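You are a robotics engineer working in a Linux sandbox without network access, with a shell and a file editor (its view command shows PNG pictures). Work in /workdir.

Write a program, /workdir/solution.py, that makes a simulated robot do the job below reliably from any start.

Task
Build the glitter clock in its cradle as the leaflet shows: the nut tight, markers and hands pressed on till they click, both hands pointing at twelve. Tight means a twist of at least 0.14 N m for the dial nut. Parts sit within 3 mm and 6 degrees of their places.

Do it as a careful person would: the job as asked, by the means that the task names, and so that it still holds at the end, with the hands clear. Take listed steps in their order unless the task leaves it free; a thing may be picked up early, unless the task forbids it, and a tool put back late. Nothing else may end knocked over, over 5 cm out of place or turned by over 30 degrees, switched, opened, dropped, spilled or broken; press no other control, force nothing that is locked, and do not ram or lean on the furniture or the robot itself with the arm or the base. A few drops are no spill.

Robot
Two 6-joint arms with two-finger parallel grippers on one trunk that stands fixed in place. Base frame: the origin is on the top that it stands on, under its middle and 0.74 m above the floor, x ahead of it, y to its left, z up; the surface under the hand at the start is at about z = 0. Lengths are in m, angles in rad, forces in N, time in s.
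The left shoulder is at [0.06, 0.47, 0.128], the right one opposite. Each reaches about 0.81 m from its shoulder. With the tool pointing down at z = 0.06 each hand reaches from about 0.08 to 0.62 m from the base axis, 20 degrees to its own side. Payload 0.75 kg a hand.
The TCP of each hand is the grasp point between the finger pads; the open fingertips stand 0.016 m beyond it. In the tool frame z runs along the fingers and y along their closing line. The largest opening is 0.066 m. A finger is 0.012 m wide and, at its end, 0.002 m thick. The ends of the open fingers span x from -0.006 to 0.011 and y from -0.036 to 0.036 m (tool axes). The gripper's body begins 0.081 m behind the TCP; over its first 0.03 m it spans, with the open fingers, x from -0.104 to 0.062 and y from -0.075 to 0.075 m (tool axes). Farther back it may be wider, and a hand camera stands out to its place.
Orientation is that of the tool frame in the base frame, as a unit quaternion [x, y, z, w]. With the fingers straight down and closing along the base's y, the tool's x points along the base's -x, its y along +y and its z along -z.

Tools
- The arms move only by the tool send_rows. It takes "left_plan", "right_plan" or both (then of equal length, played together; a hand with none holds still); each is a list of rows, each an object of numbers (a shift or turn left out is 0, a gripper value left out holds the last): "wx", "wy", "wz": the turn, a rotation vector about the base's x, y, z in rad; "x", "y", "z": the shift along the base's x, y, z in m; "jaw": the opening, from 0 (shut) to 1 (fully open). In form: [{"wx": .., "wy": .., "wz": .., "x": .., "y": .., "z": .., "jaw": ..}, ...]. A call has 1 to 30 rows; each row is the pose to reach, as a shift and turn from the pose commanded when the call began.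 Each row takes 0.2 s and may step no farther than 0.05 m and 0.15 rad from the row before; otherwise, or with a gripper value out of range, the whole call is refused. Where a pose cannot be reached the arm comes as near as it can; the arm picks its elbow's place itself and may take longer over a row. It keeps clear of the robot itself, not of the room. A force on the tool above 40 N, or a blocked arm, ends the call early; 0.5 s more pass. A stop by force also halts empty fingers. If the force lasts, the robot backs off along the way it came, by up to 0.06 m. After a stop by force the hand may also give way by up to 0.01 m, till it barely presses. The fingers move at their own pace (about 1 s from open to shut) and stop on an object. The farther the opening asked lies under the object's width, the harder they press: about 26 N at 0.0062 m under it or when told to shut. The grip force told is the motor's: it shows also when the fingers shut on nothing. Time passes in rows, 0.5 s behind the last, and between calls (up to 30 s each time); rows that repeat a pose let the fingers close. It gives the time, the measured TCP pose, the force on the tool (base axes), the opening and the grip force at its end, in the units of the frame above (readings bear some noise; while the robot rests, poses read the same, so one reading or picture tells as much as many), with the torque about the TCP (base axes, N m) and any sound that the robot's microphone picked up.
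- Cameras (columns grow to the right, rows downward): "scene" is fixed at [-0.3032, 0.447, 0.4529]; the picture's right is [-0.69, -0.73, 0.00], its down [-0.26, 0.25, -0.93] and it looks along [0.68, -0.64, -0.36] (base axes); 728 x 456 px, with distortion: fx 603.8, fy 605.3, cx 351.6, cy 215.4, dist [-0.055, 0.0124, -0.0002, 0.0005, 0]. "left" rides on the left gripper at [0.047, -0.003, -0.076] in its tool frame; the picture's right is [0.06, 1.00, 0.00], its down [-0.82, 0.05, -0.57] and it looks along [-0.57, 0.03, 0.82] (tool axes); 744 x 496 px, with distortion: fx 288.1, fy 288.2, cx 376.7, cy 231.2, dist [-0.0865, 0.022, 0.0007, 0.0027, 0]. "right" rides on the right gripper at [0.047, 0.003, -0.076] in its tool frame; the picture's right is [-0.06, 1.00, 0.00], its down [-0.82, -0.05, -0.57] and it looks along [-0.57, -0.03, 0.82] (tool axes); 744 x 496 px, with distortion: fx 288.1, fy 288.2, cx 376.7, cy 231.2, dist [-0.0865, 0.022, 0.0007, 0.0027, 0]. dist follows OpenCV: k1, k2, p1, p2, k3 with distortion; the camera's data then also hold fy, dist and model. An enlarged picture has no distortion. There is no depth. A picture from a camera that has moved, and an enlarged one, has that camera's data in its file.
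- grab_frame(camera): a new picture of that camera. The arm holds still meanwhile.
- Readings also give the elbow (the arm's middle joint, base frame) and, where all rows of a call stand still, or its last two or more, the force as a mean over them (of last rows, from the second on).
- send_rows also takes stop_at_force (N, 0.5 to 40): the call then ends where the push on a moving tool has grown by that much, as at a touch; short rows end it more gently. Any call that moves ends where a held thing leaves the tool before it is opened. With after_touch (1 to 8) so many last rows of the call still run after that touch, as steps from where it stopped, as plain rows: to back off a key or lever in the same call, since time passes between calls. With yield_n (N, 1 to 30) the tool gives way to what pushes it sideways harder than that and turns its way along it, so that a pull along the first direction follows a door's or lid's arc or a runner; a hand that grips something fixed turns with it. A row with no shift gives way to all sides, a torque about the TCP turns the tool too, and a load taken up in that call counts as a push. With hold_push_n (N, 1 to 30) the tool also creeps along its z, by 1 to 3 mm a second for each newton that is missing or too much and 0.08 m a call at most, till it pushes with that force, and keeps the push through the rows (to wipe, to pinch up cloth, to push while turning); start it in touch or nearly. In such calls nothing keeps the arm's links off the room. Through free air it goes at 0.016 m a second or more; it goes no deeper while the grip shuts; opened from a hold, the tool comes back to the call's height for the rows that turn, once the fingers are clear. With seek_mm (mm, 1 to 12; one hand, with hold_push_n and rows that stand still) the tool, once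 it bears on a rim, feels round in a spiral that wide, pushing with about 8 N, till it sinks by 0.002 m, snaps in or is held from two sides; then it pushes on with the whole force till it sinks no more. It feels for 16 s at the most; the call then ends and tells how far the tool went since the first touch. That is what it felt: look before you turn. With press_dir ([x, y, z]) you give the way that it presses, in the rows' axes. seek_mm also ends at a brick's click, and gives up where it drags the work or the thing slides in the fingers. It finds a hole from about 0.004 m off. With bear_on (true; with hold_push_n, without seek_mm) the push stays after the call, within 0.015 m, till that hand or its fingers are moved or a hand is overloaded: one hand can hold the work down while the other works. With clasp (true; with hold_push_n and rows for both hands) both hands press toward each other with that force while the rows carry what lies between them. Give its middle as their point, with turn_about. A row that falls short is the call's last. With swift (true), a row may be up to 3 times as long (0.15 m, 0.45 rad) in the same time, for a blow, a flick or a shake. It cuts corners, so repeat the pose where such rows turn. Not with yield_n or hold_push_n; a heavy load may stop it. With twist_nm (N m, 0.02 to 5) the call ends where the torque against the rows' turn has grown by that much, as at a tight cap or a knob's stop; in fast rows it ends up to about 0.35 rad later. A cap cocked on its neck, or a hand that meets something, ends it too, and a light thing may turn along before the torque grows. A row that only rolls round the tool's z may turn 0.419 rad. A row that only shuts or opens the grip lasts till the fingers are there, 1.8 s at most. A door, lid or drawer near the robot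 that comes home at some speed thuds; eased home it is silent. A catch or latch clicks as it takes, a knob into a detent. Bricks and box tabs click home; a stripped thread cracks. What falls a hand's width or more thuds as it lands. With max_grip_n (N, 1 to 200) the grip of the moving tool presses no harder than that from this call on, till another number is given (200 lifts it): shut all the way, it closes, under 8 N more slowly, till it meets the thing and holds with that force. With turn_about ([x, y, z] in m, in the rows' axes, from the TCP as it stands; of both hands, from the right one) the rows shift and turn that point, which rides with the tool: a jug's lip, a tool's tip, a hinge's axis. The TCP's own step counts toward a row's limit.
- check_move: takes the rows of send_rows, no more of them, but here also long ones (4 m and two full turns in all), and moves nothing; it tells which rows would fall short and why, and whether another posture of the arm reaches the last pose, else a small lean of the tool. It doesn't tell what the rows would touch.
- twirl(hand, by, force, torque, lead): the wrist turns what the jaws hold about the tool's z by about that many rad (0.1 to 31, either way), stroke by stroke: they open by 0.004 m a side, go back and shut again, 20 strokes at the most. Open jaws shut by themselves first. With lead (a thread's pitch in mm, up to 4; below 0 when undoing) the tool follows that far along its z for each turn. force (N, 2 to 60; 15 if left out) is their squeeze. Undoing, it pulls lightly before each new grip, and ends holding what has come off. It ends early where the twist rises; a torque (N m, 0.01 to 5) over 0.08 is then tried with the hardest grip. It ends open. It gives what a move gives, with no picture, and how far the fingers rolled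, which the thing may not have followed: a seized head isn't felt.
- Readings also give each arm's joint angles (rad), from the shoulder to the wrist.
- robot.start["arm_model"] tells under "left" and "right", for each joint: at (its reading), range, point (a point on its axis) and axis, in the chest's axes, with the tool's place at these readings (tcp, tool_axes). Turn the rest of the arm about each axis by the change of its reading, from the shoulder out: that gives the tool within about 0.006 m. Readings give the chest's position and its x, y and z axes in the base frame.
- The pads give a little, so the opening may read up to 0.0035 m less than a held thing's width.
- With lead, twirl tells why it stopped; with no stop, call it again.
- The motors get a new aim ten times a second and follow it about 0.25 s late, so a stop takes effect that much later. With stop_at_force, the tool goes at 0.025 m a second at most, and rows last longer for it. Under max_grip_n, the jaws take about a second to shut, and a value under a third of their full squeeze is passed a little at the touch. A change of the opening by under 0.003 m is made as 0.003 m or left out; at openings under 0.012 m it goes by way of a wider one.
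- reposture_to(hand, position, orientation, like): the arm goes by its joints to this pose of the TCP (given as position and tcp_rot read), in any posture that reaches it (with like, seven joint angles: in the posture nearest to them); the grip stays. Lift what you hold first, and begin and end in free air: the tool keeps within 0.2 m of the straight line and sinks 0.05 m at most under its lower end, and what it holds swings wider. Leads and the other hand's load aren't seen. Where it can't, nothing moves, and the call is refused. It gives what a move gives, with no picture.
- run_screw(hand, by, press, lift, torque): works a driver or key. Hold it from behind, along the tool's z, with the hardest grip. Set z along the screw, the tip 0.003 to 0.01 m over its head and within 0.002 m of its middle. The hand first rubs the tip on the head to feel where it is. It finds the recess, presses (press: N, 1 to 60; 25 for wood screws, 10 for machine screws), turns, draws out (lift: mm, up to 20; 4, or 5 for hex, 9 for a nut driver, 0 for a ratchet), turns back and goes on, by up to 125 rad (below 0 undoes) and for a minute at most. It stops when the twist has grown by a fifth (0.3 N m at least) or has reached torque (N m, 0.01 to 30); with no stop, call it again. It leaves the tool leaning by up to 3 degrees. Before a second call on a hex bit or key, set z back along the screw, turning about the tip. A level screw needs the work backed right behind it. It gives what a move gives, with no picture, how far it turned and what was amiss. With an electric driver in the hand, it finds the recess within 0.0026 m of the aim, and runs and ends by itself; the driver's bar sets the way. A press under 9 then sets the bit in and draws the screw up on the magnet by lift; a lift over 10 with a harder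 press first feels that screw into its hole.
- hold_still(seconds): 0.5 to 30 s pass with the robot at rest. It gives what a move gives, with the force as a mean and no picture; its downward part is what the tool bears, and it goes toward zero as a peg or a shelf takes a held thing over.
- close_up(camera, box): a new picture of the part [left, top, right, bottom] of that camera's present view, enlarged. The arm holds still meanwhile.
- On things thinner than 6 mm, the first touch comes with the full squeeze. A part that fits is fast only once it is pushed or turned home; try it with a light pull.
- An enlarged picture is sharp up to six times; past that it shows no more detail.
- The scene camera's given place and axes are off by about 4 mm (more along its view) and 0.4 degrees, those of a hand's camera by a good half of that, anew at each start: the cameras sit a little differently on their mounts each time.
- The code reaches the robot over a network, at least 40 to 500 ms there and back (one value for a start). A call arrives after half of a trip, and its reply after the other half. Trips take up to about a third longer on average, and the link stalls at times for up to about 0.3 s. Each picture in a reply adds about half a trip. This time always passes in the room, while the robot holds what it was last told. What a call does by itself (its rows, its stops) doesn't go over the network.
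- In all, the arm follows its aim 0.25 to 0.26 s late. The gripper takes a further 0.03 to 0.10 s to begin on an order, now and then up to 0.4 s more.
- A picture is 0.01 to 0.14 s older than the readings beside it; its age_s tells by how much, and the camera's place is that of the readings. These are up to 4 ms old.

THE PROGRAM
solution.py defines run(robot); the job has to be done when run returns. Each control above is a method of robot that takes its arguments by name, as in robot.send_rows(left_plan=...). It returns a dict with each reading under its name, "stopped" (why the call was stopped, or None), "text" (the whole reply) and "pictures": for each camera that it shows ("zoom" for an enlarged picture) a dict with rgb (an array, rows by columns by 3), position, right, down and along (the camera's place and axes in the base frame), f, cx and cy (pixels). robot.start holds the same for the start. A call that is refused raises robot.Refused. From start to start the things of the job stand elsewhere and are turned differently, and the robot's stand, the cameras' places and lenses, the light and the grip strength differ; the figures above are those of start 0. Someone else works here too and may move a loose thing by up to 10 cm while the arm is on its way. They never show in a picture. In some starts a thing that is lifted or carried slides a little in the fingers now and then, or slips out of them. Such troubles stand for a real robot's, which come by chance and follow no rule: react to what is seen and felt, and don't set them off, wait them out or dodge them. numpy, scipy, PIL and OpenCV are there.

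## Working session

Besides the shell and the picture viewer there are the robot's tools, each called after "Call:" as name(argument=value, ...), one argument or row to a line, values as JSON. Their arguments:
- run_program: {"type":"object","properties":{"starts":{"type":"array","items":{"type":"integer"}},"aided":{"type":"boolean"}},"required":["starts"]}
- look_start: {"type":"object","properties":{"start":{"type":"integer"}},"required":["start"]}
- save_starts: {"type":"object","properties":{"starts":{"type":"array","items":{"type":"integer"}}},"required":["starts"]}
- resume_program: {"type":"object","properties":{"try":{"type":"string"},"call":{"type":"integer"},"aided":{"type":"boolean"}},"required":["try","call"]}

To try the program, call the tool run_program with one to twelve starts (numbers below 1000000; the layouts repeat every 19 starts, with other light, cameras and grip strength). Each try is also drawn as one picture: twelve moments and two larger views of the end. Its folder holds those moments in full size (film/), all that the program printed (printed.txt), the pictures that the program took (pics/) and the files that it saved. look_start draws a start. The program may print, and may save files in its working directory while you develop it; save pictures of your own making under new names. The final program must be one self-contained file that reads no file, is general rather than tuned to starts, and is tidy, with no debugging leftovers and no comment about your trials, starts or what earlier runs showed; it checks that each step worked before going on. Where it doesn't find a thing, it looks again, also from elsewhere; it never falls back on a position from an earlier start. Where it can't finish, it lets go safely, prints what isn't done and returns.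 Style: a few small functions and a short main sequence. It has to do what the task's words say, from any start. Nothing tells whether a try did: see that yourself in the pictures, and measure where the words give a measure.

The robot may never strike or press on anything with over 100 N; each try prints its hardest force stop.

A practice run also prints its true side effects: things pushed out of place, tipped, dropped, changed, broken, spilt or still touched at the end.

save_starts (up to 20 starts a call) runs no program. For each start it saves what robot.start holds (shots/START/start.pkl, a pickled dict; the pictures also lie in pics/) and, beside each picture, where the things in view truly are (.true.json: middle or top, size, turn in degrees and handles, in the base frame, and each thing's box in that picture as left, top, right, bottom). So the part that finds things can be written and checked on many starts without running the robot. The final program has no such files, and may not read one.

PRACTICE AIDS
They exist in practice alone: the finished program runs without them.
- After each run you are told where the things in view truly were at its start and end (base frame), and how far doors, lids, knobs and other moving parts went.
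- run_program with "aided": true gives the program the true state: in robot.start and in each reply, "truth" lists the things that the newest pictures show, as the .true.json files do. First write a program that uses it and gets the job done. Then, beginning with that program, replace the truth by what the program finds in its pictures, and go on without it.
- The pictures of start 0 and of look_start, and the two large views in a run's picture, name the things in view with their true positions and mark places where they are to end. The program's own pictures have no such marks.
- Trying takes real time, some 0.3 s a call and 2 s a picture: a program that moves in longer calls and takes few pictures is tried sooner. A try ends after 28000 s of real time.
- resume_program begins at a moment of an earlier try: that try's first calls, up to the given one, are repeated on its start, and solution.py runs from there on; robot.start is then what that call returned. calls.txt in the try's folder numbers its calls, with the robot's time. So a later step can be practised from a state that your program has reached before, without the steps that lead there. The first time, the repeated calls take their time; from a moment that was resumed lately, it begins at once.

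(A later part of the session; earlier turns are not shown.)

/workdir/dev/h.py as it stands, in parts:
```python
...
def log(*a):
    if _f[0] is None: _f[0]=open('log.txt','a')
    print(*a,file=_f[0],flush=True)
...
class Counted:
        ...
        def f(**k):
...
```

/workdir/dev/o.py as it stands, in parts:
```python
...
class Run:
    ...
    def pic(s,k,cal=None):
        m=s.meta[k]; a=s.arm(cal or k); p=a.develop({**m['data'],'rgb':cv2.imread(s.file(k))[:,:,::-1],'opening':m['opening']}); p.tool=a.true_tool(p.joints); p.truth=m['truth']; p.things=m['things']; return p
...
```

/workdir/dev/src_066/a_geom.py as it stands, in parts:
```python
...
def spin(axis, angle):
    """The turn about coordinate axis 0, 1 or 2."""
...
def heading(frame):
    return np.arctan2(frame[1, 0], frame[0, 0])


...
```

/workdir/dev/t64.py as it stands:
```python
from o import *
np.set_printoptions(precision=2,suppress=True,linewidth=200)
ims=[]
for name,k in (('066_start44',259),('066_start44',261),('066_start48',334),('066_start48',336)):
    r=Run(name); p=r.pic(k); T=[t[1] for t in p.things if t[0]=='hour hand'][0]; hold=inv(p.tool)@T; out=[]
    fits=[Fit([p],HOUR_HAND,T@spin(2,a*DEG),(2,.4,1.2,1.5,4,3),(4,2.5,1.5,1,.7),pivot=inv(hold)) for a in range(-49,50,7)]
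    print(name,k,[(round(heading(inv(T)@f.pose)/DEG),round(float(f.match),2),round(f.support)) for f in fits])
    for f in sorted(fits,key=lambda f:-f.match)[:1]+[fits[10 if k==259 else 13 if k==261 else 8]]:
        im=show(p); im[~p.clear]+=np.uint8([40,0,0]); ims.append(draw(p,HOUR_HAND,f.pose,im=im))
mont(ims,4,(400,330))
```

```bash
cd /workdir; for d in runs/066* runs/063*; do echo "== $d"; sed -n '/STEP the hour hand/,$p' $d/log.txt | grep -E "STEP|hold|pressed|pointing|lower|loose hand" | cut -c1-110; done | head -330
```

```text
== runs/066_start40
STEP the hour hand 0 t 2032.6 call 1015
   hold [  0.5   0.2   0.6   8.3  20.1   0.3] 0.97 0.015
   hold [ -0.0  -0.2  -0.1   1.1   5.4  -1.8] 0.91 0.015
   hold [ -0.1   0.2  -0.3   5.6   7.8  -0.2] 0.88 0.015
   lower [  1.6   1.2   6.1   7.9  -8.0 -13.2] [ -1.8  -1.2   2.3]
   pressed 0 1.4 False
   hold [ -0.2  -0.1   0.1   0.7   5.6  25.4] 0.63 0.015
   lower [  0.5   1.6   0.1  -0.4  -0.9   0.2] [ -2.9  -3.6  -1.2]
   pressed 1 7.7 True
  pointing -1.7
STEP the minute hand 0 t 2147.3 call 1074
   hold [ -0.3   0.2   0.1  -0.6   6.8  12.3] 0.92 0.0144
STEP the minute hand 1 t 2223.9 call 1113
STEP the minute hand 2 t 2308.4 call 1151
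STEP the minute hand 3 t 2349.1 call 1173
STEP the minute hand 4 t 2395.0 call 1195
STEP the minute hand 5 t 2463.6 call 1225
STEP clear 0 t 2473.9 call 1231
== runs/066_start41
STEP the hour hand 0 t 1842.2 call 998
   hold [  0.1   0.1  -0.3  -2.6 -22.3   9.4] 0.88 0.0147
   hold [ -0.2   0.2  -0.1  -2.1  10.4  -4.7] 0.8 0.0147
   hold [ -0.5   0.1  -0.1  -1.1  -1.9  -5.6] 0.65 0.0147
   lower [  0.6  -0.2   0.4   4.8  -1.6  -1.4] [ -0.8   0.1  -2.0]
   pressed 0 7.6 True
  pointing -0.8
STEP the minute hand 0 t 1918.9 call 1042
   hold [ -0.1   0.0  -0.3   1.4 -27.4  20.5] 0.7 0.0147
   hold [  0.3   0.1   0.0  -2.3   4.0 -17.1] 0.44 0.0147
   hold [  0.1   0.1  -0.0  -2.9  -0.3   3.1] 0.49 0.0147
   lower [  0.3  -1.0   1.1   0.2   1.3   1.1] [ -1.4  -0.2  -2.9]
   pressed 0 4.7 False
  loose hand [  0.4  -0.8   1.5   2.7   0.7 -119.4] 0.55
   hold [  0.7   0.2   0.2  -1.4  29.0 -14.0] 0.5 0.0147
  loose hand [  0.4  -0.8   0.2  -6.4   5.2 -17.9] 0.63
  pointing -0.8
STEP clear 0 t 2017.1 call 1099
== runs/066_start42
STEP the hour hand 0 t 1939.9 call 912
   hold [ -0.0   0.1  -0.4   1.2  -4.3  -4.4] 0.97 0.0148
   hold [  0.3  -0.0  -0.1   1.4   3.0   1.0] 0.8 0.0148
   hold [ -0.2  -0.1  -0.2  -2.2  -3.5  -1.3] 0.81 0.0148
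   lower [  0.8   0.4   0.5   5.0  -4.9   1.0] [  0.5   1.6   2.9]
   pressed 0 7.5 True
  pointing -0.0
STEP the minute hand 0 t 2019.7 call 951
   hold [ -0.2   0.1  -0.1  -0.1   0.1 -10.3] 0.36 0.0144
   hold [ -0.2   0.1  -0.1  -0.1   1.9  -3.3] 0.39 0.0144
   lower [ -0.2  -0.8   0.6  -2.5  -3.2  -2.0] [ -1.1   7.3  -1.6]
   hold [ -0.7  -0.1  -0.3  -0.4  -5.0   6.9] 0.93 0.0148
   hold [ -0.4  -0.0  -0.1  -0.5   0.9  -1.3] 0.68 0.0148
   hold [  0.0   0.1  -0.1   0.6  -0.8  -0.9] 0.67 0.0148
   lower [  0.3   0.3   0.9  -0.1   1.4  -6.2] [ -0.1   0.5   1.9]
   pressed 0 4.9 True
  pointing -0.8
STEP clear 0 t 2190.0 call 1026
== runs/066_start43
STEP the hour hand 0 t 1771.5 call 902
   hold [ -1.3   0.1   0.0  -5.3  25.2   3.7] 0.6 0.0147
   hold [ -0.8  -0.3   0.2   1.8  30.9 -40.8] 0.65 0.0147
   lower [  2.0  -0.1   1.0  -3.3  -8.4  -3.2] [  0.0  -3.0   0.8]
   hold [ -0.3   0.2  -0.0  -2.7  -7.6 -25.1] 0.62 0.015
   hold [  0.2  -0.3   0.0   0.6  -4.5  32.8] 0.72 0.015
   hold [  0.0  -0.0  -0.2   0.2   7.4  -5.5] 0.86 0.015
   lower [ -0.1  -0.3  -0.7  -3.5   3.0   4.0] [  0.6   0.4   0.0]
   pressed 0 8.7 True
  pointing 0.6
STEP the minute hand 0 t 1984.2 call 1005
TROUBLE the minute hand the fingers did not get hold of the minute hand
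STEP the minute hand 1 t 2047.8 call 1040
   hold [ -0.1   0.1  -0.7   2.9  27.7  17.7] 0.96 0.015
   hold [ -0.2   0.0   0.1   1.4 -11.2   4.4] 0.8 0.015
   hold [ -0.2   0.0   0.2   1.7  -1.9   9.0] 0.51 0.015
   lower [  0.2  -0.3   2.7   3.3  -1.3  -2.1] [ -3.8  -2.5  -2.5]
   pressed 0 3.1 True
  pointing 0.7
STEP clear 0 t 2158.7 call 1092
== runs/066_start44
STEP the hour hand 0 t 1535.5 call 853
   hold [  0.2  -0.2  -0.4   2.4 -30.1   9.4] 0.85 0.0149
   hold [ -0.6   0.6   0.0  10.2  -3.7 -369.4] 0.32 0.0143
   hold [  0.8   0.1   0.2   0.1   5.8  -8.0] 0.38 0.0143
   lower [  0.1   0.2  -1.5   1.1  -1.7   0.7] [  2.3   1.3   4.3]
   pressed 0 9.5 True
  pointing -41.1
STEP the hour hand 1 t 1620.5 call 903
  pointing -40.3
STEP the hour hand 2 t 1727.2 call 960
  pointing -40.4
STEP the hour hand 3 t 1775.2 call 987
  pointing -40.3
STEP the hour hand 4 t 1826.5 call 1014
  pointing -40.0
STEP the hour hand 5 t 1897.5 call 1049
  pointing -40.3
STEP clear 0 t 1920.0 call 1059
== runs/066_start45
STEP the hour hand 0 t 1568.0 call 823
   hold [ -0.4   0.2   0.2   4.2  -3.2 -17.2] 1.0 0.0148
   hold [ -0.1  -0.1  -0.2  -1.2   8.2   4.0] 0.9 0.0148
   hold [  0.2   0.2   0.1  -1.3   2.1  -2.9] 0.87 0.0148
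   lower [  1.0   0.8   0.2   8.2   2.8  -0.9] [ -0.3   0.8   3.6]
   pressed 0 7.8 True
  pointing -0.2
STEP the minute hand 0 t 1652.0 call 868
   hold [ -0.2  -0.1   0.0   0.1   2.4  12.3] 0.98 0.0144
   hold [ -0.4  -0.1  -0.1   0.5   1.1   0.5] 1.0 0.0144
   lower [  0.3   0.9   0.3   3.6  -2.6   4.5] [ -0.8   0.6   0.2]
   hold [ -0.0   0.0  -0.1  -3.7  -0.2  -3.7] 0.92 0.0148
   hold [  0.0  -0.1   0.0   1.8  -1.3  -1.0] 0.65 0.0148
   hold [ -0.3  -0.1  -0.1   1.4  -2.1  -0.3] 0.64 0.0148
   lower [  1.0   0.8   5.5   2.2  -8.1   4.0] [ -0.3  -2.5   1.9]
   pressed 0 0.3 False
   hold [  0.3   0.1   0.1  -0.9   0.7  -4.1] 0.59 0.0148
   lower [ -0.9  -0.8   1.2  -2.1  -4.3  -3.9] [  3.0   2.2  -1.7]
   pressed 1 4.6 True
  pointing -0.7
STEP clear 0 t 1777.5 call 936
== runs/066_start46
STEP the hour hand 0 t 2067.2 call 950
   hold [ -0.5   0.1  -0.1  -0.4   6.1  -5.2] 0.41 0.0149
   hold [ -0.6  -0.2  -0.3  -3.0 -14.8 -57.3] 0.25 0.0149
   lower [  0.3  -2.1   0.6  -9.8  -5.5   1.7] [ -2.4   5.3  -1.5]
   hold [ -0.1  -0.2  -0.3   3.1  -3.0  20.6] 0.95 0.0149
   hold [  0.8   0.1   0.2  -0.8  10.6 -18.2] 0.57 0.0149
   hold [ -0.2   0.2   0.0  -0.4  -2.7   3.3] 0.63 0.0149
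   lower [  0.3   0.4   0.6  -4.2  -5.3   1.5] [  1.5  -0.4   0.8]
   pressed 0 7.4 True
  pointing -0.7
STEP the minute hand 0 t 2243.3 call 1027
   hold [ -0.2   0.1  -0.0   0.1   6.1   2.3] 0.34 0.0149
   hold [  0.2  -0.3   0.1   2.4  -4.7  41.3] 0.89 0.0149
   lower [ -0.3  -1.1   1.6  -0.5   1.5  -3.4] [ -2.7   7.0  -1.4]
   hold [ -0.1  -0.1  -0.2  -8.6  38.0 -17.2] 0.95 0.0149
   hold [  0.0   0.1   0.2  -1.2   9.6   6.2] 0.63 0.0149
   hold [  0.3   0.1   0.2  -1.4   2.8  -3.3] 0.61 0.0149
   lower [ -0.3  -0.0   1.0   3.4  -1.2  -1.0] [ -0.2   0.0  -0.4]
   pressed 0 4.8 True
  pointing 0.0
STEP clear 0 t 2415.9 call 1102
== runs/066_start47
STEP the hour hand 0 t 1584.1 call 818
   hold [ -0.5   0.2  -0.1   2.2  -0.5  30.0] 0.49 0.015
   hold [ -0.4   0.2  -0.0   2.6   3.3  -7.1] 0.6 0.015
   lower [  1.4  -0.4   0.3  -4.3  -7.0   3.3] [  1.6  -5.0   1.6]
   hold [ -0.5  -0.0   0.1   0.8  -1.6   2.8] 1.0 0.0146
   hold [  0.2   0.1   0.1  -0.0  -0.7  -2.7] 1.07 0.0146
   hold [  0.0  -0.0  -0.1  -0.1   0.7   2.2] 0.97 0.0146
   lower [  1.0   0.2   1.5   0.5  -1.9  -1.7] [ -2.4  -2.0  -2.5]
   pressed 0 6.5 True
  pointing 0.2
STEP the minute hand 0 t 1736.4 call 890
   hold [  0.3   0.1  -0.0   1.8  15.7 -16.0] 0.67 0.015
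   hold [ -1.0   0.0   0.0   1.2  -5.6  -2.2] 0.67 0.015
   hold [ -0.1  -0.1   0.3  -0.3 -23.8  -4.2] 0.76 0.015
   lower [  0.4   0.3   0.9   4.0  -2.3  -2.2] [ -0.4  -0.7  -1.3]
   pressed 0 4.9 True
  pointing 0.1
STEP clear 0 t 1818.0 call 931
== runs/066_start48
STEP the hour hand 0 t 1803.6 call 1004
   hold [ -0.4   0.2   0.1   1.3  10.9   0.1] 1.01 0.0147
   hold [  0.1  -0.1  -0.0   0.0  -3.4  12.2] 1.03 0.0147
   lower [ -0.6  -0.3   1.2   2.2  -0.3  -1.0] [  0.4   1.7  -1.4]
   hold [ -0.1   0.1  -0.3   0.5  -0.2 -11.7] 0.83 0.0147
   hold [ -0.0   0.2  -0.3   0.2   6.7   6.9] 1.01 0.0147
   hold [  0.2   0.1  -0.3   0.9  -1.5   1.8] 1.01 0.0147
   lower [  0.7   0.7   1.2   4.9  -6.4  -0.3] [ -1.6  -2.0   0.2]
   pressed 0 6.8 True
  pointing 7.3
STEP the hour hand 1 t 1931.7 call 1077
  pointing 7.0
STEP the hour hand 2 t 2050.7 call 1138
  pointing 6.9
STEP the hour hand 3 t 2099.3 call 1165
  pointing 7.1
STEP the hour hand 4 t 2153.5 call 1192
  pointing 6.9
STEP the hour hand 5 t 2226.2 call 1227
  pointing 6.6
STEP clear 0 t 2249.9 call 1237
== runs/066_start49
STEP the hour hand 0 t 1623.9 call 873
   hold [  0.5   0.2   0.2   3.1  -5.7 -12.0] 0.7 0.0144
   hold [ -0.5   0.2   0.0   3.2  11.4 -27.3] 0.94 0.0144
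   hold [  0.1  -0.1  -0.1  -1.9  25.5  13.2] 0.99 0.0144
   lower [ -0.3   0.1   0.6   1.9  -1.9  -3.4] [  1.2   0.4   1.0]
   pressed 0 7.4 True
  pointing -0.2
STEP the minute hand 0 t 1686.5 call 909
   hold [ -0.7   0.3  -0.1   4.6  28.2  12.8] 0.74 0.0148
   hold [ -0.1  -0.1   0.0  -3.7   2.3 -41.2] 0.34 0.0148
   lower [  0.0  -1.3   2.8  -1.8  -2.0  -3.6] [ -2.7   7.0  -1.9]
   hold [  0.2  -0.0   0.1  -3.1  -2.3   0.4] 0.91 0.0148
   hold [ -0.1   0.1   0.0  -0.2  -1.4  -3.5] 0.63 0.0148
   hold [  0.0   0.1   0.0  -0.4  -1.5  -5.0] 0.55 0.0148
   lower [  0.6   0.7   5.3   5.1  -5.5   2.8] [ -1.3   0.0  -1.9]
   pressed 0 0.5 False
   hold [ -0.2   0.1   0.1   3.5   6.9   9.5] 0.7 0.0148
   lower [  0.3   0.7   1.3   0.3  -4.2  -2.2] [ -0.2  -1.0   1.4]
   pressed 1 4.5 True
  pointing 0.1
STEP clear 0 t 1829.9 call 984
== runs/066_start55
STEP the hour hand 0 t 1752.6 call 906
   hold [ -0.5   0.0  -0.1   5.5  21.1  12.3] 0.96 0.0148
   hold [  0.5   0.2  -0.2   5.2   0.1   3.1] 0.9 0.0148
   hold [ -0.1  -0.2  -0.3  -0.3  -5.6  -6.9] 0.85 0.0148
   lower [  0.4   0.6   0.3   1.6   0.1   2.2] [ -1.1  -1.6  -0.8]
   pressed 0 7.7 True
  pointing -0.1
STEP the minute hand 0 t 1829.1 call 949
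   hold [ -0.6  -0.1  -0.1  -2.9  -8.1 -20.0] 0.46 0.0145
   hold [ -0.0   0.2   0.4   8.0  37.2  31.0] 0.59 0.0148
   lower [ -0.5   0.2   0.3  -1.6   2.7   5.4] [ -1.5   3.2   0.2]
   hold [ -0.4   0.1  -0.1  -0.1   4.7  25.2] 1.01 0.0145
   hold [ -0.6  -0.0  -0.2   0.3   4.0  -1.3] 0.72 0.0145
   hold [  0.3  -0.1  -0.0  -0.2 -12.4  -6.2] 0.74 0.0145
   lower [ -0.2  -0.5   1.2   1.0  -8.7   2.7] [  2.5   2.2   0.5]
   pressed 0 4.6 True
  pointing 0.8
STEP clear 0 t 1992.8 call 1030
== runs/066_start58
STEP the hour hand 0 t 2116.6 call 1139
   hold [ -0.0   0.3  -0.4  -2.0   9.7  -2.8] 0.85 0.0147
   hold [ -0.4   0.0  -0.5   1.4  11.6  -5.4] 0.96 0.0147
   hold [  0.2  -0.0  -0.1   0.3  -7.5  -1.4] 0.92 0.0147
   lower [ -0.1   0.2   0.5   3.9   3.9  -1.1] [ -5.7  -3.3  -1.7]
   pressed 0 7.5 True
  pointing -0.5
STEP the minute hand 0 t 2210.1 call 1189
   hold [ -0.2  -0.2   0.0   0.5 -16.5  28.6] 0.56 0.0148
   hold [  0.7   0.2   0.0   0.3  13.3 -41.3] 0.5 0.0148
   lower [ -0.4   1.3  -0.2  -3.3  -1.2  -1.7] [ -0.7   0.3  -0.6]
   hold [  0.5   0.1  -0.8   4.3  48.8   3.0] 0.95 0.0144
   hold [ -0.4   0.2  -0.6   1.2  16.9   4.0] 0.67 0.0144
   hold [  0.1   0.1  -0.1   1.0   3.1   1.2] 0.67 0.0144
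   lower [ -0.0   0.4   0.4   1.6  -4.2   1.9] [ -0.5  -0.2   0.0]
   pressed 0 5.4 True
  pointing -0.0
STEP clear 0 t 2351.0 call 1259
== runs/063_start29
== runs/063_start30
== runs/063_start31
== runs/063_start32sed: can't read runs/063_start29/log.txt: No such file or directory
sed: can't read runs/063_start30/log.txt: No such file or directory
sed: can't read runs/063_start31/log.txt: No such file or directory
sed: can't read runs/063_start32/log.txt: No such file or directory
```

```bash
cd /workdir/dev; python3 t64.py; grep -n "HOUR_HAND\|MINUTE_HAND\|def clock_hand\|NUMERAL" src/b_vision.py src/d_scene.py src/a_geom.py src/e_survey.py
```

```text
066_start44 259 [(-49, 0.12, 4), (-42, 0.11, 4), (-35, 0.12, 5), (-28, 0.1, 5), (-20, 0.11, 6), (-14, 0.17, 11), (-7, 0.14, 12), (0, 0.08, 7), (7, 0.16, 13), (14, 0.18, 11), (21, 0.32, 16), (28, 0.39, 18), (35, 0.41, 17), (42, 0.51, 19), (49, 0.57, 20)]
066_start44 261 [(-49, 0.38, 19), (-42, 0.8, 46), (-35, 0.26, 20), (-28, 0.21, 18), (-21, 0.24, 21), (-14, 0.24, 21), (-7, 0.32, 19), (0, 0.38, 19), (7, 0.36, 17), (14, 0.38, 16), (21, 0.35, 13), (28, 0.3, 11), (35, 0.28, 10), (42, 0.27, 9), (49, 0.28, 9)]
066_start48 334 [(-49, 0.85, 30), (-42, 0.86, 31), (-35, 0.86, 31), (-28, 0.88, 31), (-21, 0.83, 31), (-14, 0.81, 32), (-7, 0.73, 31), (0, 1.01, 50), (7, 0.53, 29), (14, 0.43, 28), (21, 0.34, 30), (28, 0.3, 26), (35, 0.28, 24), (42, 0.35, 21), (49, 0.43, 23)]
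066_start48 336 [(-49, 0.83, 29), (-42, 0.86, 31), (-35, 0.86, 31), (-28, 0.91, 32), (-21, 0.83, 32), (-14, 0.82, 33), (-7, 0.76, 33), (0, 1.01, 50), (7, 0.55, 31), (14, 0.46, 30), (21, 0.36, 31), (28, 0.3, 26), (35, 0.26, 23), (42, 0.33, 21), (49, 0.42, 22)]
src/b_vision.py:169:def clock_hand(*blade):
src/b_vision.py:185:NUMERAL = slab(26, 20, 2, (10,), at=(0, 46))
src/b_vision.py:190:HOUR_HAND = Shape("hour hand", black, clock_hand((3.5, 5), (4.35, 23.7), (0.8, 35.85)))
src/b_vision.py:191:MINUTE_HAND = Shape("minute hand", gold, clock_hand((3.4, 5), (4.25, 42.1), (0.8, 54.1)))
src/b_vision.py:192:HUB = Shape("hub", gold, MINUTE_HAND.solids[:1])
src/b_vision.py:193:ROUND, HANDS = [NUT, LARGE, SMALL], [HOUR_HAND, MINUTE_HAND]
```

```bash
cd /workdir/dev; cp -r src src_067; grep -n "class Fit" -A75 src/b_vision.py
```

```text
287:class Fit:
288-    """A shape's pose fitted to pictures, searching ever less far (`reaches`, mm) round its edges or pattern.
289-
290-    `slack` tells how far (mm, degrees) the shape may plausibly be from the guess, along the axes of `pivot`,
291-    a frame fixed to the shape.
292-    """
293-
294-    def __init__(self, pictures, shape, guess, slack, reaches, count=160, pivot=pose()):
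295-        self.pictures, self.shape, self.pose, self.pivot = pictures, shape, guess, pivot
296-        spread = np.array(slack) * np.repeat([MM, DEG], 3)
297-        trust = 4 if shape.pattern is None else 1
298-        pieces = [(shape, count)] + [(extra, count / 3) for extra in shape.extras]
299-        for reach in np.array(reaches) * MM:
300-            rows = np.vstack([self.equations(picture, reach, *piece) for picture in pictures for piece in pieces])
301-            slopes, gaps, clarity, shown = rows[:, :6], rows[:, 6], rows[:, 7], rows[:, 8]
302-            drift, change = to_vector(inv(guess @ pivot) @ self.pose @ pivot), np.zeros(6)
303-            for tolerance in np.maximum(reach / np.array([1, 2, 3, 4, 6]), 0.12 * MM):
304-                weights = clarity / (1 + ((gaps - slopes @ change) / tolerance) ** 2) ** 2 / (trust * tolerance) ** 2
305-                self.information = slopes.T * weights @ slopes
306-                change = np.linalg.solve(self.information + np.diag(spread ** -2.0),
307-                                         slopes.T * weights @ gaps - drift / spread ** 2)
308-            self.pose = self.changed(change)
309-        self.support = (clarity / (1 + ((gaps - slopes @ change) / (reach / 3)) ** 4)).sum()
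310-        self.match = self.support / max(shown.sum(), count / 5)
311-
312-    def changed(self, change):
313-        return self.pose @ self.pivot @ from_vector(change) @ inv(self.pivot)
314-
315-    def equations(self, picture, reach, shape, count):
316-        scale = picture.pixels_per_metre(self.pose[:3, 3])
317-        if shape.pattern is None:
318-            points, normals, is_mark = contour(picture, shape, self.pose, count)
319-            pixels = picture.project(moved(self.pose, points))
320-            shift, clarity, shown = find_edges(picture, shape.material, pixels, normals, is_mark, reach * scale)
321-        else:
322-            points, found, clarity = find_patches(picture, shape.pattern, self.pose, reach)
323-            shift = (picture.project(moved(self.pose, found)) - picture.project(moved(self.pose, points))).ravel()
324-            normals = np.tile(np.eye(2), (len(points), 1))
325-            points, clarity, shown = np.repeat(points, 2, 0), np.repeat(clarity, 2), np.ones(len(shift))
326-        nudged = picture.project(moved(self.changed(np.eye(7, 6) * 1e-6), points))
327-        slopes = ((nudged[:6] - nudged[6]) * normals).sum(2).T / 1e-6
328-        return np.c_[slopes / scale, shift / scale, clarity, shown]
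329-
330-
331-def learn_pattern(pictures, frame):
332-    """The dial's pattern between its sockets, pooled from pictures of it in this pose."""
333-    views = np.ma.masked_invalid([pattern_in(picture, frame) for picture in pictures])
334-    pattern = np.ma.median(views, 0).filled(np.nan).astype(np.float32)
335-    x, y = np.meshgrid(*[np.arange(-270, 271) * PATTERN_STEP / MM] * 2)
336-    for middle, radius in [((0, 0), 5)] + [(socket_place(hour), 7) for hour in range(12)]:
337-        pattern[np.hypot(x - middle[0], y - middle[1]) < radius] = np.nan
338-    pattern[np.hypot(x, y) > 79] = np.nan
339-    return pattern
340-
341-
342-# ---------------------------------------------------------------- finding things in a wide picture
343-
344-class Blob:
345-    """A patch of one material, measured on a level plane."""
346-
347-    def __init__(self, picture, outline, height):
348-        self.edge = picture.on_level(outline, height)[:, :2].astype(np.float32)
349-        middle, sides, angle = cv2.minAreaRect(self.edge)
350-        self.middle, self.width, self.length = np.array(middle), min(sides), max(sides)
351-        self.direction = (angle + 90 * (sides[1] > sides[0])) * DEG
352-        self.area = cv2.contourArea(self.edge)
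353-        self.slant = np.arctan2(norm(self.middle - picture.camera[:2, 3]), picture.camera[2, 3] - height)
354-        self.colours = picture.sample((outline + outline.mean(0))[None] / 2)
355-        self.whole = picture.shows(outline[:, None] + np.array([(3, 0), (-3, 0), (0, 3), (0, -3)])).all()
356-
357-
358-def blobs(picture, material, height, smallest, neck=1):
359-    """Patches of a material that are at least `smallest` across, parted where less than `neck` pixels join them."""
360-    mask = ((picture.likeness(material) > 0.5) & picture.clear).astype(np.uint8)
361-    cv2.drawContours(mask, cv2.findContours(mask, cv2.RETR_EXTERNAL, cv2.CHAIN_APPROX_NONE)[0], -1, 1, cv2.FILLED)
362-    mask = cv2.morphologyEx(mask, cv2.MORPH_OPEN, cv2.getStructuringElement(cv2.MORPH_ELLIPSE, (neck, neck)))
```

```bash
cd /workdir/dev; cat o.py | head -70; sed -n '/STEP the minute hand/,$p' ../runs/066_start46/log.txt | grep -B2 " hold" | head -20
```

```text
"""offline: pictures of a run"""
import sys; sys.path.insert(0,'/workdir/dev')
from h import *
import json,importlib,cv2
builtins.log=print
_top=sorted(f for f in os.listdir('/workdir/dev/src') if f.endswith('.py'))[-1][:-3]
globals().update({k:v for k,v in vars(importlib.import_module(_top)).items() if not k.startswith('__')})
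class Run:
    def __init__(s,name):
        s.dir=sorted(glob.glob(f'/workdir/runs/{name}*'))[0]; s.meta={}; f=open(s.dir+'/meta.pkl','rb')
        while True:
            try: m=pickle.load(f); s.meta[m['k']]=m
            except EOFError: break
        s.files=[(p[:-5]+'.png',json.load(open(p))) for p in sorted(glob.glob(s.dir+'/pics/*.json')) if '.true' not in p]
        for m in s.meta.values():
            if m['pattern'] is not None: DIAL.pattern=m['pattern']
    def file(s,k):
        m=s.meta[k]; c=[f for f,j in s.files if abs(j['f']-m['data']['f'])<.06 and np.abs(np.subtract(j['position'],m['data']['position'])).max()<1e-4 and abs(j['cx']-m['data']['cx'])<.06]
        n=sum(1 for i in s.meta if i<k and s.meta[i]['data']['f']==m['data']['f'] and s.meta[i]['data']['cx']==m['data']['cx'] and np.abs(np.subtract(s.meta[i]['data']['position'],m['data']['position'])).max()<1e-4)
        return c[min(n,len(c)-1)]
    def arm(s,k):
        m=s.meta[k]; a=Arm.__new__(Arm); a.side=m['side']; a.shoulder=np.array([.06,.47 if a.side=='left' else -.47,.128]); a.errors,a.tint,a.mount,a.width=m['errors'],m['tint'],m['mount'],m['opening']; a.scene=Scene(); a.load=a.hold=None
        a.joints=solve_joints(camera_pose(m['data'])@inv(a.mount),a.shoulder); return a
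    def pic(s,k,cal=None):
        m=s.meta[k]; a=s.arm(cal or k); p=a.develop({**m['data'],'rgb':cv2.imread(s.file(k))[:,:,::-1],'opening':m['opening']}); p.tool=a.true_tool(p.joints); p.truth=m['truth']; p.things=m['things']; return p
def show(p,size=None,gain=170):
    im=np.clip(p.data['rgb']*(gain/p.white[1]),0,255).astype(np.uint8)[:,:,::-1].copy()
    return im if size is None else cv2.resize(im,size,interpolation=cv2.INTER_AREA)
def dots(im,p,pts,col=(0,255,0),r=20):
    for a in p.project(np.reshape(pts,(-1,3))): cv2.circle(im,tuple(int(v) for v in np.clip(a,-1e4,1e4)*16),r,col,-1,cv2.LINE_AA,4)
    return im
def draw(p,shape,T,reach=1,count=120,size=None,im=None):
    im=show(p) if im is None else im
    pts,n,mk=contour(p,shape,T,count); uv=p.project(moved(T,pts)); sh,cl,shown=find_edges(p,shape.material,uv,n,mk,reach*MM*p.pixels_per_metre(T[:3,3]))
    for a,b,c,d in zip(uv,n,sh,cl):
        cv2.circle(im,tuple(int(v) for v in a*16),24,(0,255,0) if d>.3 else (0,0,255),-1,cv2.LINE_AA,4)
        if d>.3: cv2.line(im,tuple(int(v) for v in a*16),tuple(int(v) for v in (a+b*c)*16),(255,255,0),1,cv2.LINE_AA,4)
    return im if size is None else cv2.resize(im,size,interpolation=cv2.INTER_AREA)
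def mont(ims,cols,size=None,name='/tmp/m1.png'):
    if size: ims=[cv2.resize(i,size,interpolation=cv2.INTER_AREA) for i in ims]
    ims=list(ims)+[ims[0]*0]*(-len(ims)%cols); cv2.imwrite(name,np.vstack([np.hstack(ims[i:i+cols]) for i in range(0,len(ims),cols)]))
if __name__=='__main__':
    r=Run(sys.argv[1]); cols=int(sys.argv[2]); w=int(sys.argv[3]); ims=[]
    for k in map(int,sys.argv[4:]):
        im=show(r.pic(k)); sc=min(w/im.shape[1],w*.75/im.shape[0]); im=cv2.resize(im,None,fx=sc,fy=sc,interpolation=cv2.INTER_AREA); c=np.zeros((int(w*.75)+1,w+1,3),np.uint8); c[:im.shape[0],:im.shape[1]]=im; cv2.putText(c,str(k),(4,18),0,.6,(0,0,255),2); ims.append(c)
    mont(ims,cols)
def load(name):
    n,c,start,DIAL.pattern,st=pickle.load(open(f'/workdir/dev/cp/{name}.pkl','rb')); return st
   gripped 0.0149 [ -1.3   0.1  -0.6  -0.4   4.5   2.6]
  pic 309 call 1052 t 2304.2
   hold [ -0.2   0.1  -0.0   0.1   6.1   2.3] 0.34 0.0149
  pic 310 call 1055 t 2312.2
   hold [  0.2  -0.3   0.1   2.4  -4.7  41.3] 0.89 0.0149
--
   gripped 0.0149 [ -0.7   0.6  -0.6   2.6   2.2   1.6]
  pic 316 call 1075 t 2356.6
   hold [ -0.1  -0.1  -0.2  -8.6  38.0 -17.2] 0.95 0.0149
  pic 317 call 1079 t 2366.1
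   hold [  0.0   0.1   0.2  -1.2   9.6   6.2] 0.63 0.0149
--
   sight [ -0.3   0.3   0.2   0.3  -0.7  -1.5] 0.7 226
  pic 319 call 1083 t 2372.2
   hold [  0.3   0.1   0.2  -1.4   2.8  -3.3] 0.61 0.0149
```

```bash
cd /workdir/dev; cat > t68.py <<'EOF'
from o import *
import re, multiprocessing as mp
cv2.setNumThreads(1)
def one(d):
    name=os.path.basename(d); r=Run(name); L=open(d+'/log.txt').read().split('STEP the hour hand')[1:]; L='STEP the hour hand'.join(L).split('\n'); kind=HOUR_HAND; out=[]
    for i,l in enumerate(L):
        if 'STEP the minute' in l: kind=MINUTE_HAND
        if l.startswith('   hold'):
            k=int(L[i-1].split()[1]); p=r.pic(k)
            c=[t[1] for t in p.things if t[0]==kind.name]
            if not c: continue
            T=min(c,key=lambda T:norm((T-p.tool)[:3,3]))
            if norm((T-p.tool)[:3,3])>.02: continue
            hold=inv(p.tool)@T; rolled=T@spin(2,np.arange(-63,64,7)*DEG); G=[T]+list(rolled[abs((inv(p.tool)@rolled)[:,1,1])<.55])
            F=[Fit([p],kind,g,(2,.4,1.2,1.5,4,3),(4,2.5,1.5,1,.7),pivot=inv(hold)) for g in G]
            a=max(F,key=lambda f:f.match+.1*(f is F[0])); b=max(F,key=lambda f:f.support*(1+.15*(f is F[0])))
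            ang=lambda f:round(heading(inv(T)@f.pose)/DEG,1)
            far=[f for f in F if abs(ang(f)-ang(b))>5]; s2=max(f.support for f in far)
            out.append(f"{name[4:]} {k} {kind.name[:4]} yaw {np.degrees(np.arctan2(hold[1,1],hold[0,1])):.0f} first {ang(F[0])} {F[0].match:.2f} {F[0].support:.0f} | match {ang(a)} {a.match:.2f} | supp {ang(b)} {b.support:.0f} next {s2:.0f}"+(' <<<' if abs(ang(a)-ang(F[0]))>2 or abs(ang(b)-ang(F[0]))>2 else ''))
    return out
if __name__=='__main__':
    with mp.Pool(4) as P:
        for o in P.map(one,sorted(glob.glob('/workdir/runs/066_start*'))): print('\n'.join(o))
EOF
OMP_NUM_THREADS=1 python3 t68.py
```

```text
start40 346 hour yaw 0 first -0.1 0.97 96 | match -0.1 0.97 | supp -0.1 96 next 22
start40 347 hour yaw 0 first 0.1 0.91 92 | match 0.1 0.91 | supp 0.1 92 next 23
start40 349 hour yaw 0 first -0.0 0.88 89 | match -0.0 0.88 | supp -0.0 89 next 23
start40 351 hour yaw 0 first -1.4 0.63 63 | match -1.4 0.63 | supp -1.4 63 next 19
start40 360 minu yaw -164 first -0.7 0.92 62 | match -0.7 0.92 | supp -0.7 62 next 32
start41 294 hour yaw 180 first -0.5 0.88 70 | match -0.5 0.88 | supp -0.5 70 next 21
start41 295 hour yaw -180 first 0.3 0.80 63 | match 0.3 0.80 | supp 0.3 63 next 26
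start41 297 hour yaw -180 first 0.3 0.64 51 | match 0.3 0.64 | supp 0.3 51 next 23
start41 306 minu yaw -180 first -1.2 0.70 70 | match -1.2 0.70 | supp -1.2 70 next 16
start41 307 minu yaw -179 first 1.0 0.44 44 | match 1.0 0.44 | supp 1.0 44 next 6
start41 309 minu yaw -180 first -0.2 0.49 50 | match -0.2 0.49 | supp -0.2 50 next 7
start41 313 minu yaw 180 first 0.8 0.44 43 | match 0.8 0.44 | supp 0.8 43 next 3
start42 287 hour yaw -180 first 0.3 0.97 81 | match 0.3 0.97 | supp 0.3 81 next 24
start42 288 hour yaw 180 first -0.1 0.80 67 | match -0.1 0.80 | supp -0.1 67 next 37
start42 290 hour yaw 180 first 0.1 0.80 67 | match 0.1 0.80 | supp 0.1 67 next 31
start42 303 minu yaw 15 first 0.6 0.37 43 | match 0.6 0.37 | supp 0.6 43 next 7
start42 304 minu yaw 15 first 0.2 0.40 47 | match 0.2 0.40 | supp 0.2 47 next 10
start42 310 minu yaw 180 first -0.4 0.93 92 | match -0.4 0.93 | supp -0.4 92 next 23
start42 311 minu yaw -180 first 0.1 0.68 66 | match 0.1 0.68 | supp 0.1 66 next 11
start42 313 minu yaw -180 first 0.0 0.67 66 | match 0.0 0.67 | supp 0.0 66 next 16
start43 265 hour yaw -0 first -0.0 0.60 65 | match -0.0 0.60 | supp -0.0 65 next 30
start43 266 hour yaw -0 first 1.9 0.67 71 | match 1.9 0.67 | supp 1.9 71 next 14
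start43 272 hour yaw -180 first 1.4 0.62 54 | match 1.4 0.62 | supp 1.4 54 next 10
start43 273 hour yaw 179 first -1.9 0.72 63 | match -1.9 0.72 | supp -1.9 63 next 24
start43 275 hour yaw -179 first 0.3 0.86 73 | match 0.3 0.86 | supp 0.3 73 next 35
start43 301 minu yaw -30 first -1.0 0.96 110 | match -1.0 0.96 | supp -1.0 110 next 16
start43 302 minu yaw -30 first -0.3 0.79 91 | match -0.3 0.79 | supp -0.3 91 next 13
start43 304 minu yaw -29 first -0.5 0.51 59 | match -0.5 0.51 | supp -0.5 59 next 11
start44 258 hour yaw 180 first -0.5 0.86 74 | match -0.5 0.86 | supp -0.5 74 next 18
start44 259 hour yaw -179 first 0.1 0.08 7 | match 28.1 0.39 | supp 28.1 18 next 16 <<<
start44 261 hour yaw 159 first 0.5 0.38 19 | match -42.1 0.80 | supp -42.1 46 next 21 <<<
start45 252 hour yaw -180 first 0.9 1.00 76 | match 0.9 1.00 | supp 0.9 76 next 27
start45 253 hour yaw 179 first -0.2 0.90 69 | match -0.2 0.90 | supp -0.2 69 next 29
start45 255 hour yaw 180 first 0.2 0.87 66 | match 0.2 0.87 | supp 0.2 66 next 28
start45 264 minu yaw 163 first -0.6 0.98 52 | match -0.6 0.98 | supp -0.6 52 next 34
start45 265 minu yaw 163 first -0.0 1.00 52 | match -0.0 1.00 | supp -0.0 52 next 34
start45 271 minu yaw 180 first 0.2 0.92 89 | match 0.2 0.92 | supp 0.2 89 next 18
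start45 272 minu yaw 180 first 0.1 0.65 63 | match 0.1 0.65 | supp 0.1 63 next 8
start45 274 minu yaw 180 first 0.0 0.64 61 | match 0.0 0.64 | supp 0.0 61 next 10
start45 276 minu yaw 180 first 0.2 0.59 58 | match 0.2 0.59 | supp 0.2 58 next 9
start46 286 hour yaw 0 first 0.3 0.41 41 | match 0.3 0.41 | supp 0.3 41 next 7
start46 287 hour yaw 0 first 3.1 0.25 28 | match 3.1 0.25 | supp 6.0 33 next 8 <<<
start46 293 hour yaw 180 first -1.2 0.95 82 | match -1.2 0.95 | supp -1.2 82 next 25
start46 294 hour yaw -179 first 1.0 0.57 50 | match 1.0 0.57 | supp 1.0 50 next 23
start46 296 hour yaw 180 first -0.2 0.63 55 | match -0.2 0.63 | supp -0.2 55 next 17
start46 309 minu yaw -180 first -0.1 0.35 34 | match -0.1 0.35 | supp -0.1 34 next 5
start46 310 minu yaw -180 first -2.3 0.89 89 | match -2.3 0.89 | supp -2.3 89 next 14
start46 316 minu yaw 0 first 1.0 0.95 101 | match 1.0 0.95 | supp 1.0 101 next 14
start46 317 minu yaw -1 first -0.4 0.62 67 | match -0.4 0.62 | supp -0.4 67 next 13
start46 319 minu yaw -0 first 0.2 0.61 65 | match 0.2 0.61 | supp 0.2 65 next 13
start47 236 hour yaw 0 first -1.7 0.48 49 | match -1.7 0.48 | supp -1.7 49 next 7
start47 237 hour yaw 2 first 0.4 0.61 61 | match 0.4 0.61 | supp 0.4 61 next 10
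start47 243 hour yaw 165 first -0.2 1.00 59 | match -0.2 1.00 | supp -0.2 59 next 28
start47 244 hour yaw 166 first 0.2 1.07 63 | match 0.2 1.07 | supp 0.2 63 next 30
start47 246 hour yaw 165 first -0.1 0.97 57 | match -0.1 0.97 | supp -0.1 57 next 30
start47 255 minu yaw 0 first 0.9 0.66 78 | match 0.9 0.66 | supp 0.9 78 next 7
start47 256 minu yaw -1 first 0.1 0.67 80 | match 0.1 0.67 | supp 0.1 80 next 13
start47 258 minu yaw -1 first 0.2 0.76 90 | match 0.2 0.76 | supp 0.2 90 next 14
start48 326 hour yaw 148 first -0.0 1.01 45 | match -0.0 1.01 | supp -0.0 45 next 34
start48 327 hour yaw 148 first -0.6 1.03 46 | match -0.6 1.03 | supp -0.6 46 next 36
start48 333 hour yaw -150 first 0.7 0.83 41 | match 0.7 0.83 | supp 0.7 41 next 19
start48 334 hour yaw -150 first -0.4 1.01 50 | match -0.4 1.01 | supp -0.4 50 next 30
start48 336 hour yaw -150 first -0.1 1.01 50 | match -0.1 1.01 | supp -0.1 50 next 31
start49 294 hour yaw 165 first 0.7 0.70 41 | match 0.7 0.70 | supp 0.7 41 next 17
start49 295 hour yaw 164 first 1.6 0.94 54 | match 1.6 0.94 | supp 1.6 54 next 22
start49 297 hour yaw 162 first -0.8 0.99 57 | match -0.8 0.99 | supp -0.8 57 next 30
start49 310 minu yaw -0 first -0.8 0.73 84 | match -0.8 0.73 | supp -0.8 84 next 7
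start49 311 minu yaw 1 first 2.4 0.33 40 | match 2.4 0.33 | supp 2.4 40 next 3
start49 317 minu yaw 180 first -0.0 0.91 91 | match -0.0 0.91 | supp -0.0 91 next 21
start49 318 minu yaw 180 first 0.2 0.63 61 | match 0.2 0.63 | supp 0.2 61 next 7
start49 320 minu yaw 180 first 0.3 0.56 55 | match 0.3 0.56 | supp 0.3 55 next 8
start49 322 minu yaw 179 first -0.5 0.70 70 | match -0.5 0.70 | supp -0.5 70 next 12
start55 280 hour yaw 0 first -0.7 0.96 96 | match -0.7 0.96 | supp -0.7 96 next 22
start55 281 hour yaw 1 first -0.2 0.90 90 | match -0.2 0.90 | supp -0.2 90 next 21
start55 283 hour yaw 1 first 0.4 0.85 85 | match 0.4 0.85 | supp 0.4 85 next 19
start55 296 minu yaw -42 first 0.9 0.46 50 | match 0.9 0.46 | supp 0.9 50 next 9
start55 297 minu yaw -42 first -1.5 0.58 65 | match -1.5 0.58 | supp -1.5 65 next 8
start55 303 minu yaw 165 first -1.4 1.01 60 | match -1.4 1.01 | supp -1.4 60 next 24
start55 304 minu yaw 167 first 0.1 0.72 43 | match 0.1 0.72 | supp 0.1 43 next 9
start55 306 minu yaw 166 first 0.4 0.73 43 | match 0.4 0.73 | supp 0.4 43 next 9
start58 332 hour yaw 30 first 0.2 0.85 85 | match 0.2 0.85 | supp 0.2 85 next 19
start58 333 hour yaw 30 first 0.3 0.96 95 | match 0.3 0.96 | supp 0.3 95 next 26
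start58 335 hour yaw 30 first 0.1 0.92 91 | match 0.1 0.92 | supp 0.1 91 next 26
start58 348 minu yaw -180 first -1.7 0.56 55 | match -1.7 0.56 | supp -1.7 55 next 8
start58 349 minu yaw -178 first 2.3 0.52 52 | match 2.3 0.52 | supp 2.3 52 next 12
start58 355 minu yaw 15 first -0.2 0.95 108 | match -0.2 0.95 | supp -0.2 108 next 12
start58 356 minu yaw 15 first -0.2 0.67 77 | match -0.2 0.67 | supp -0.2 77 next 9
start58 358 minu yaw 16 first -0.1 0.67 75 | match -0.1 0.67 | supp -0.1 75 next 11
```

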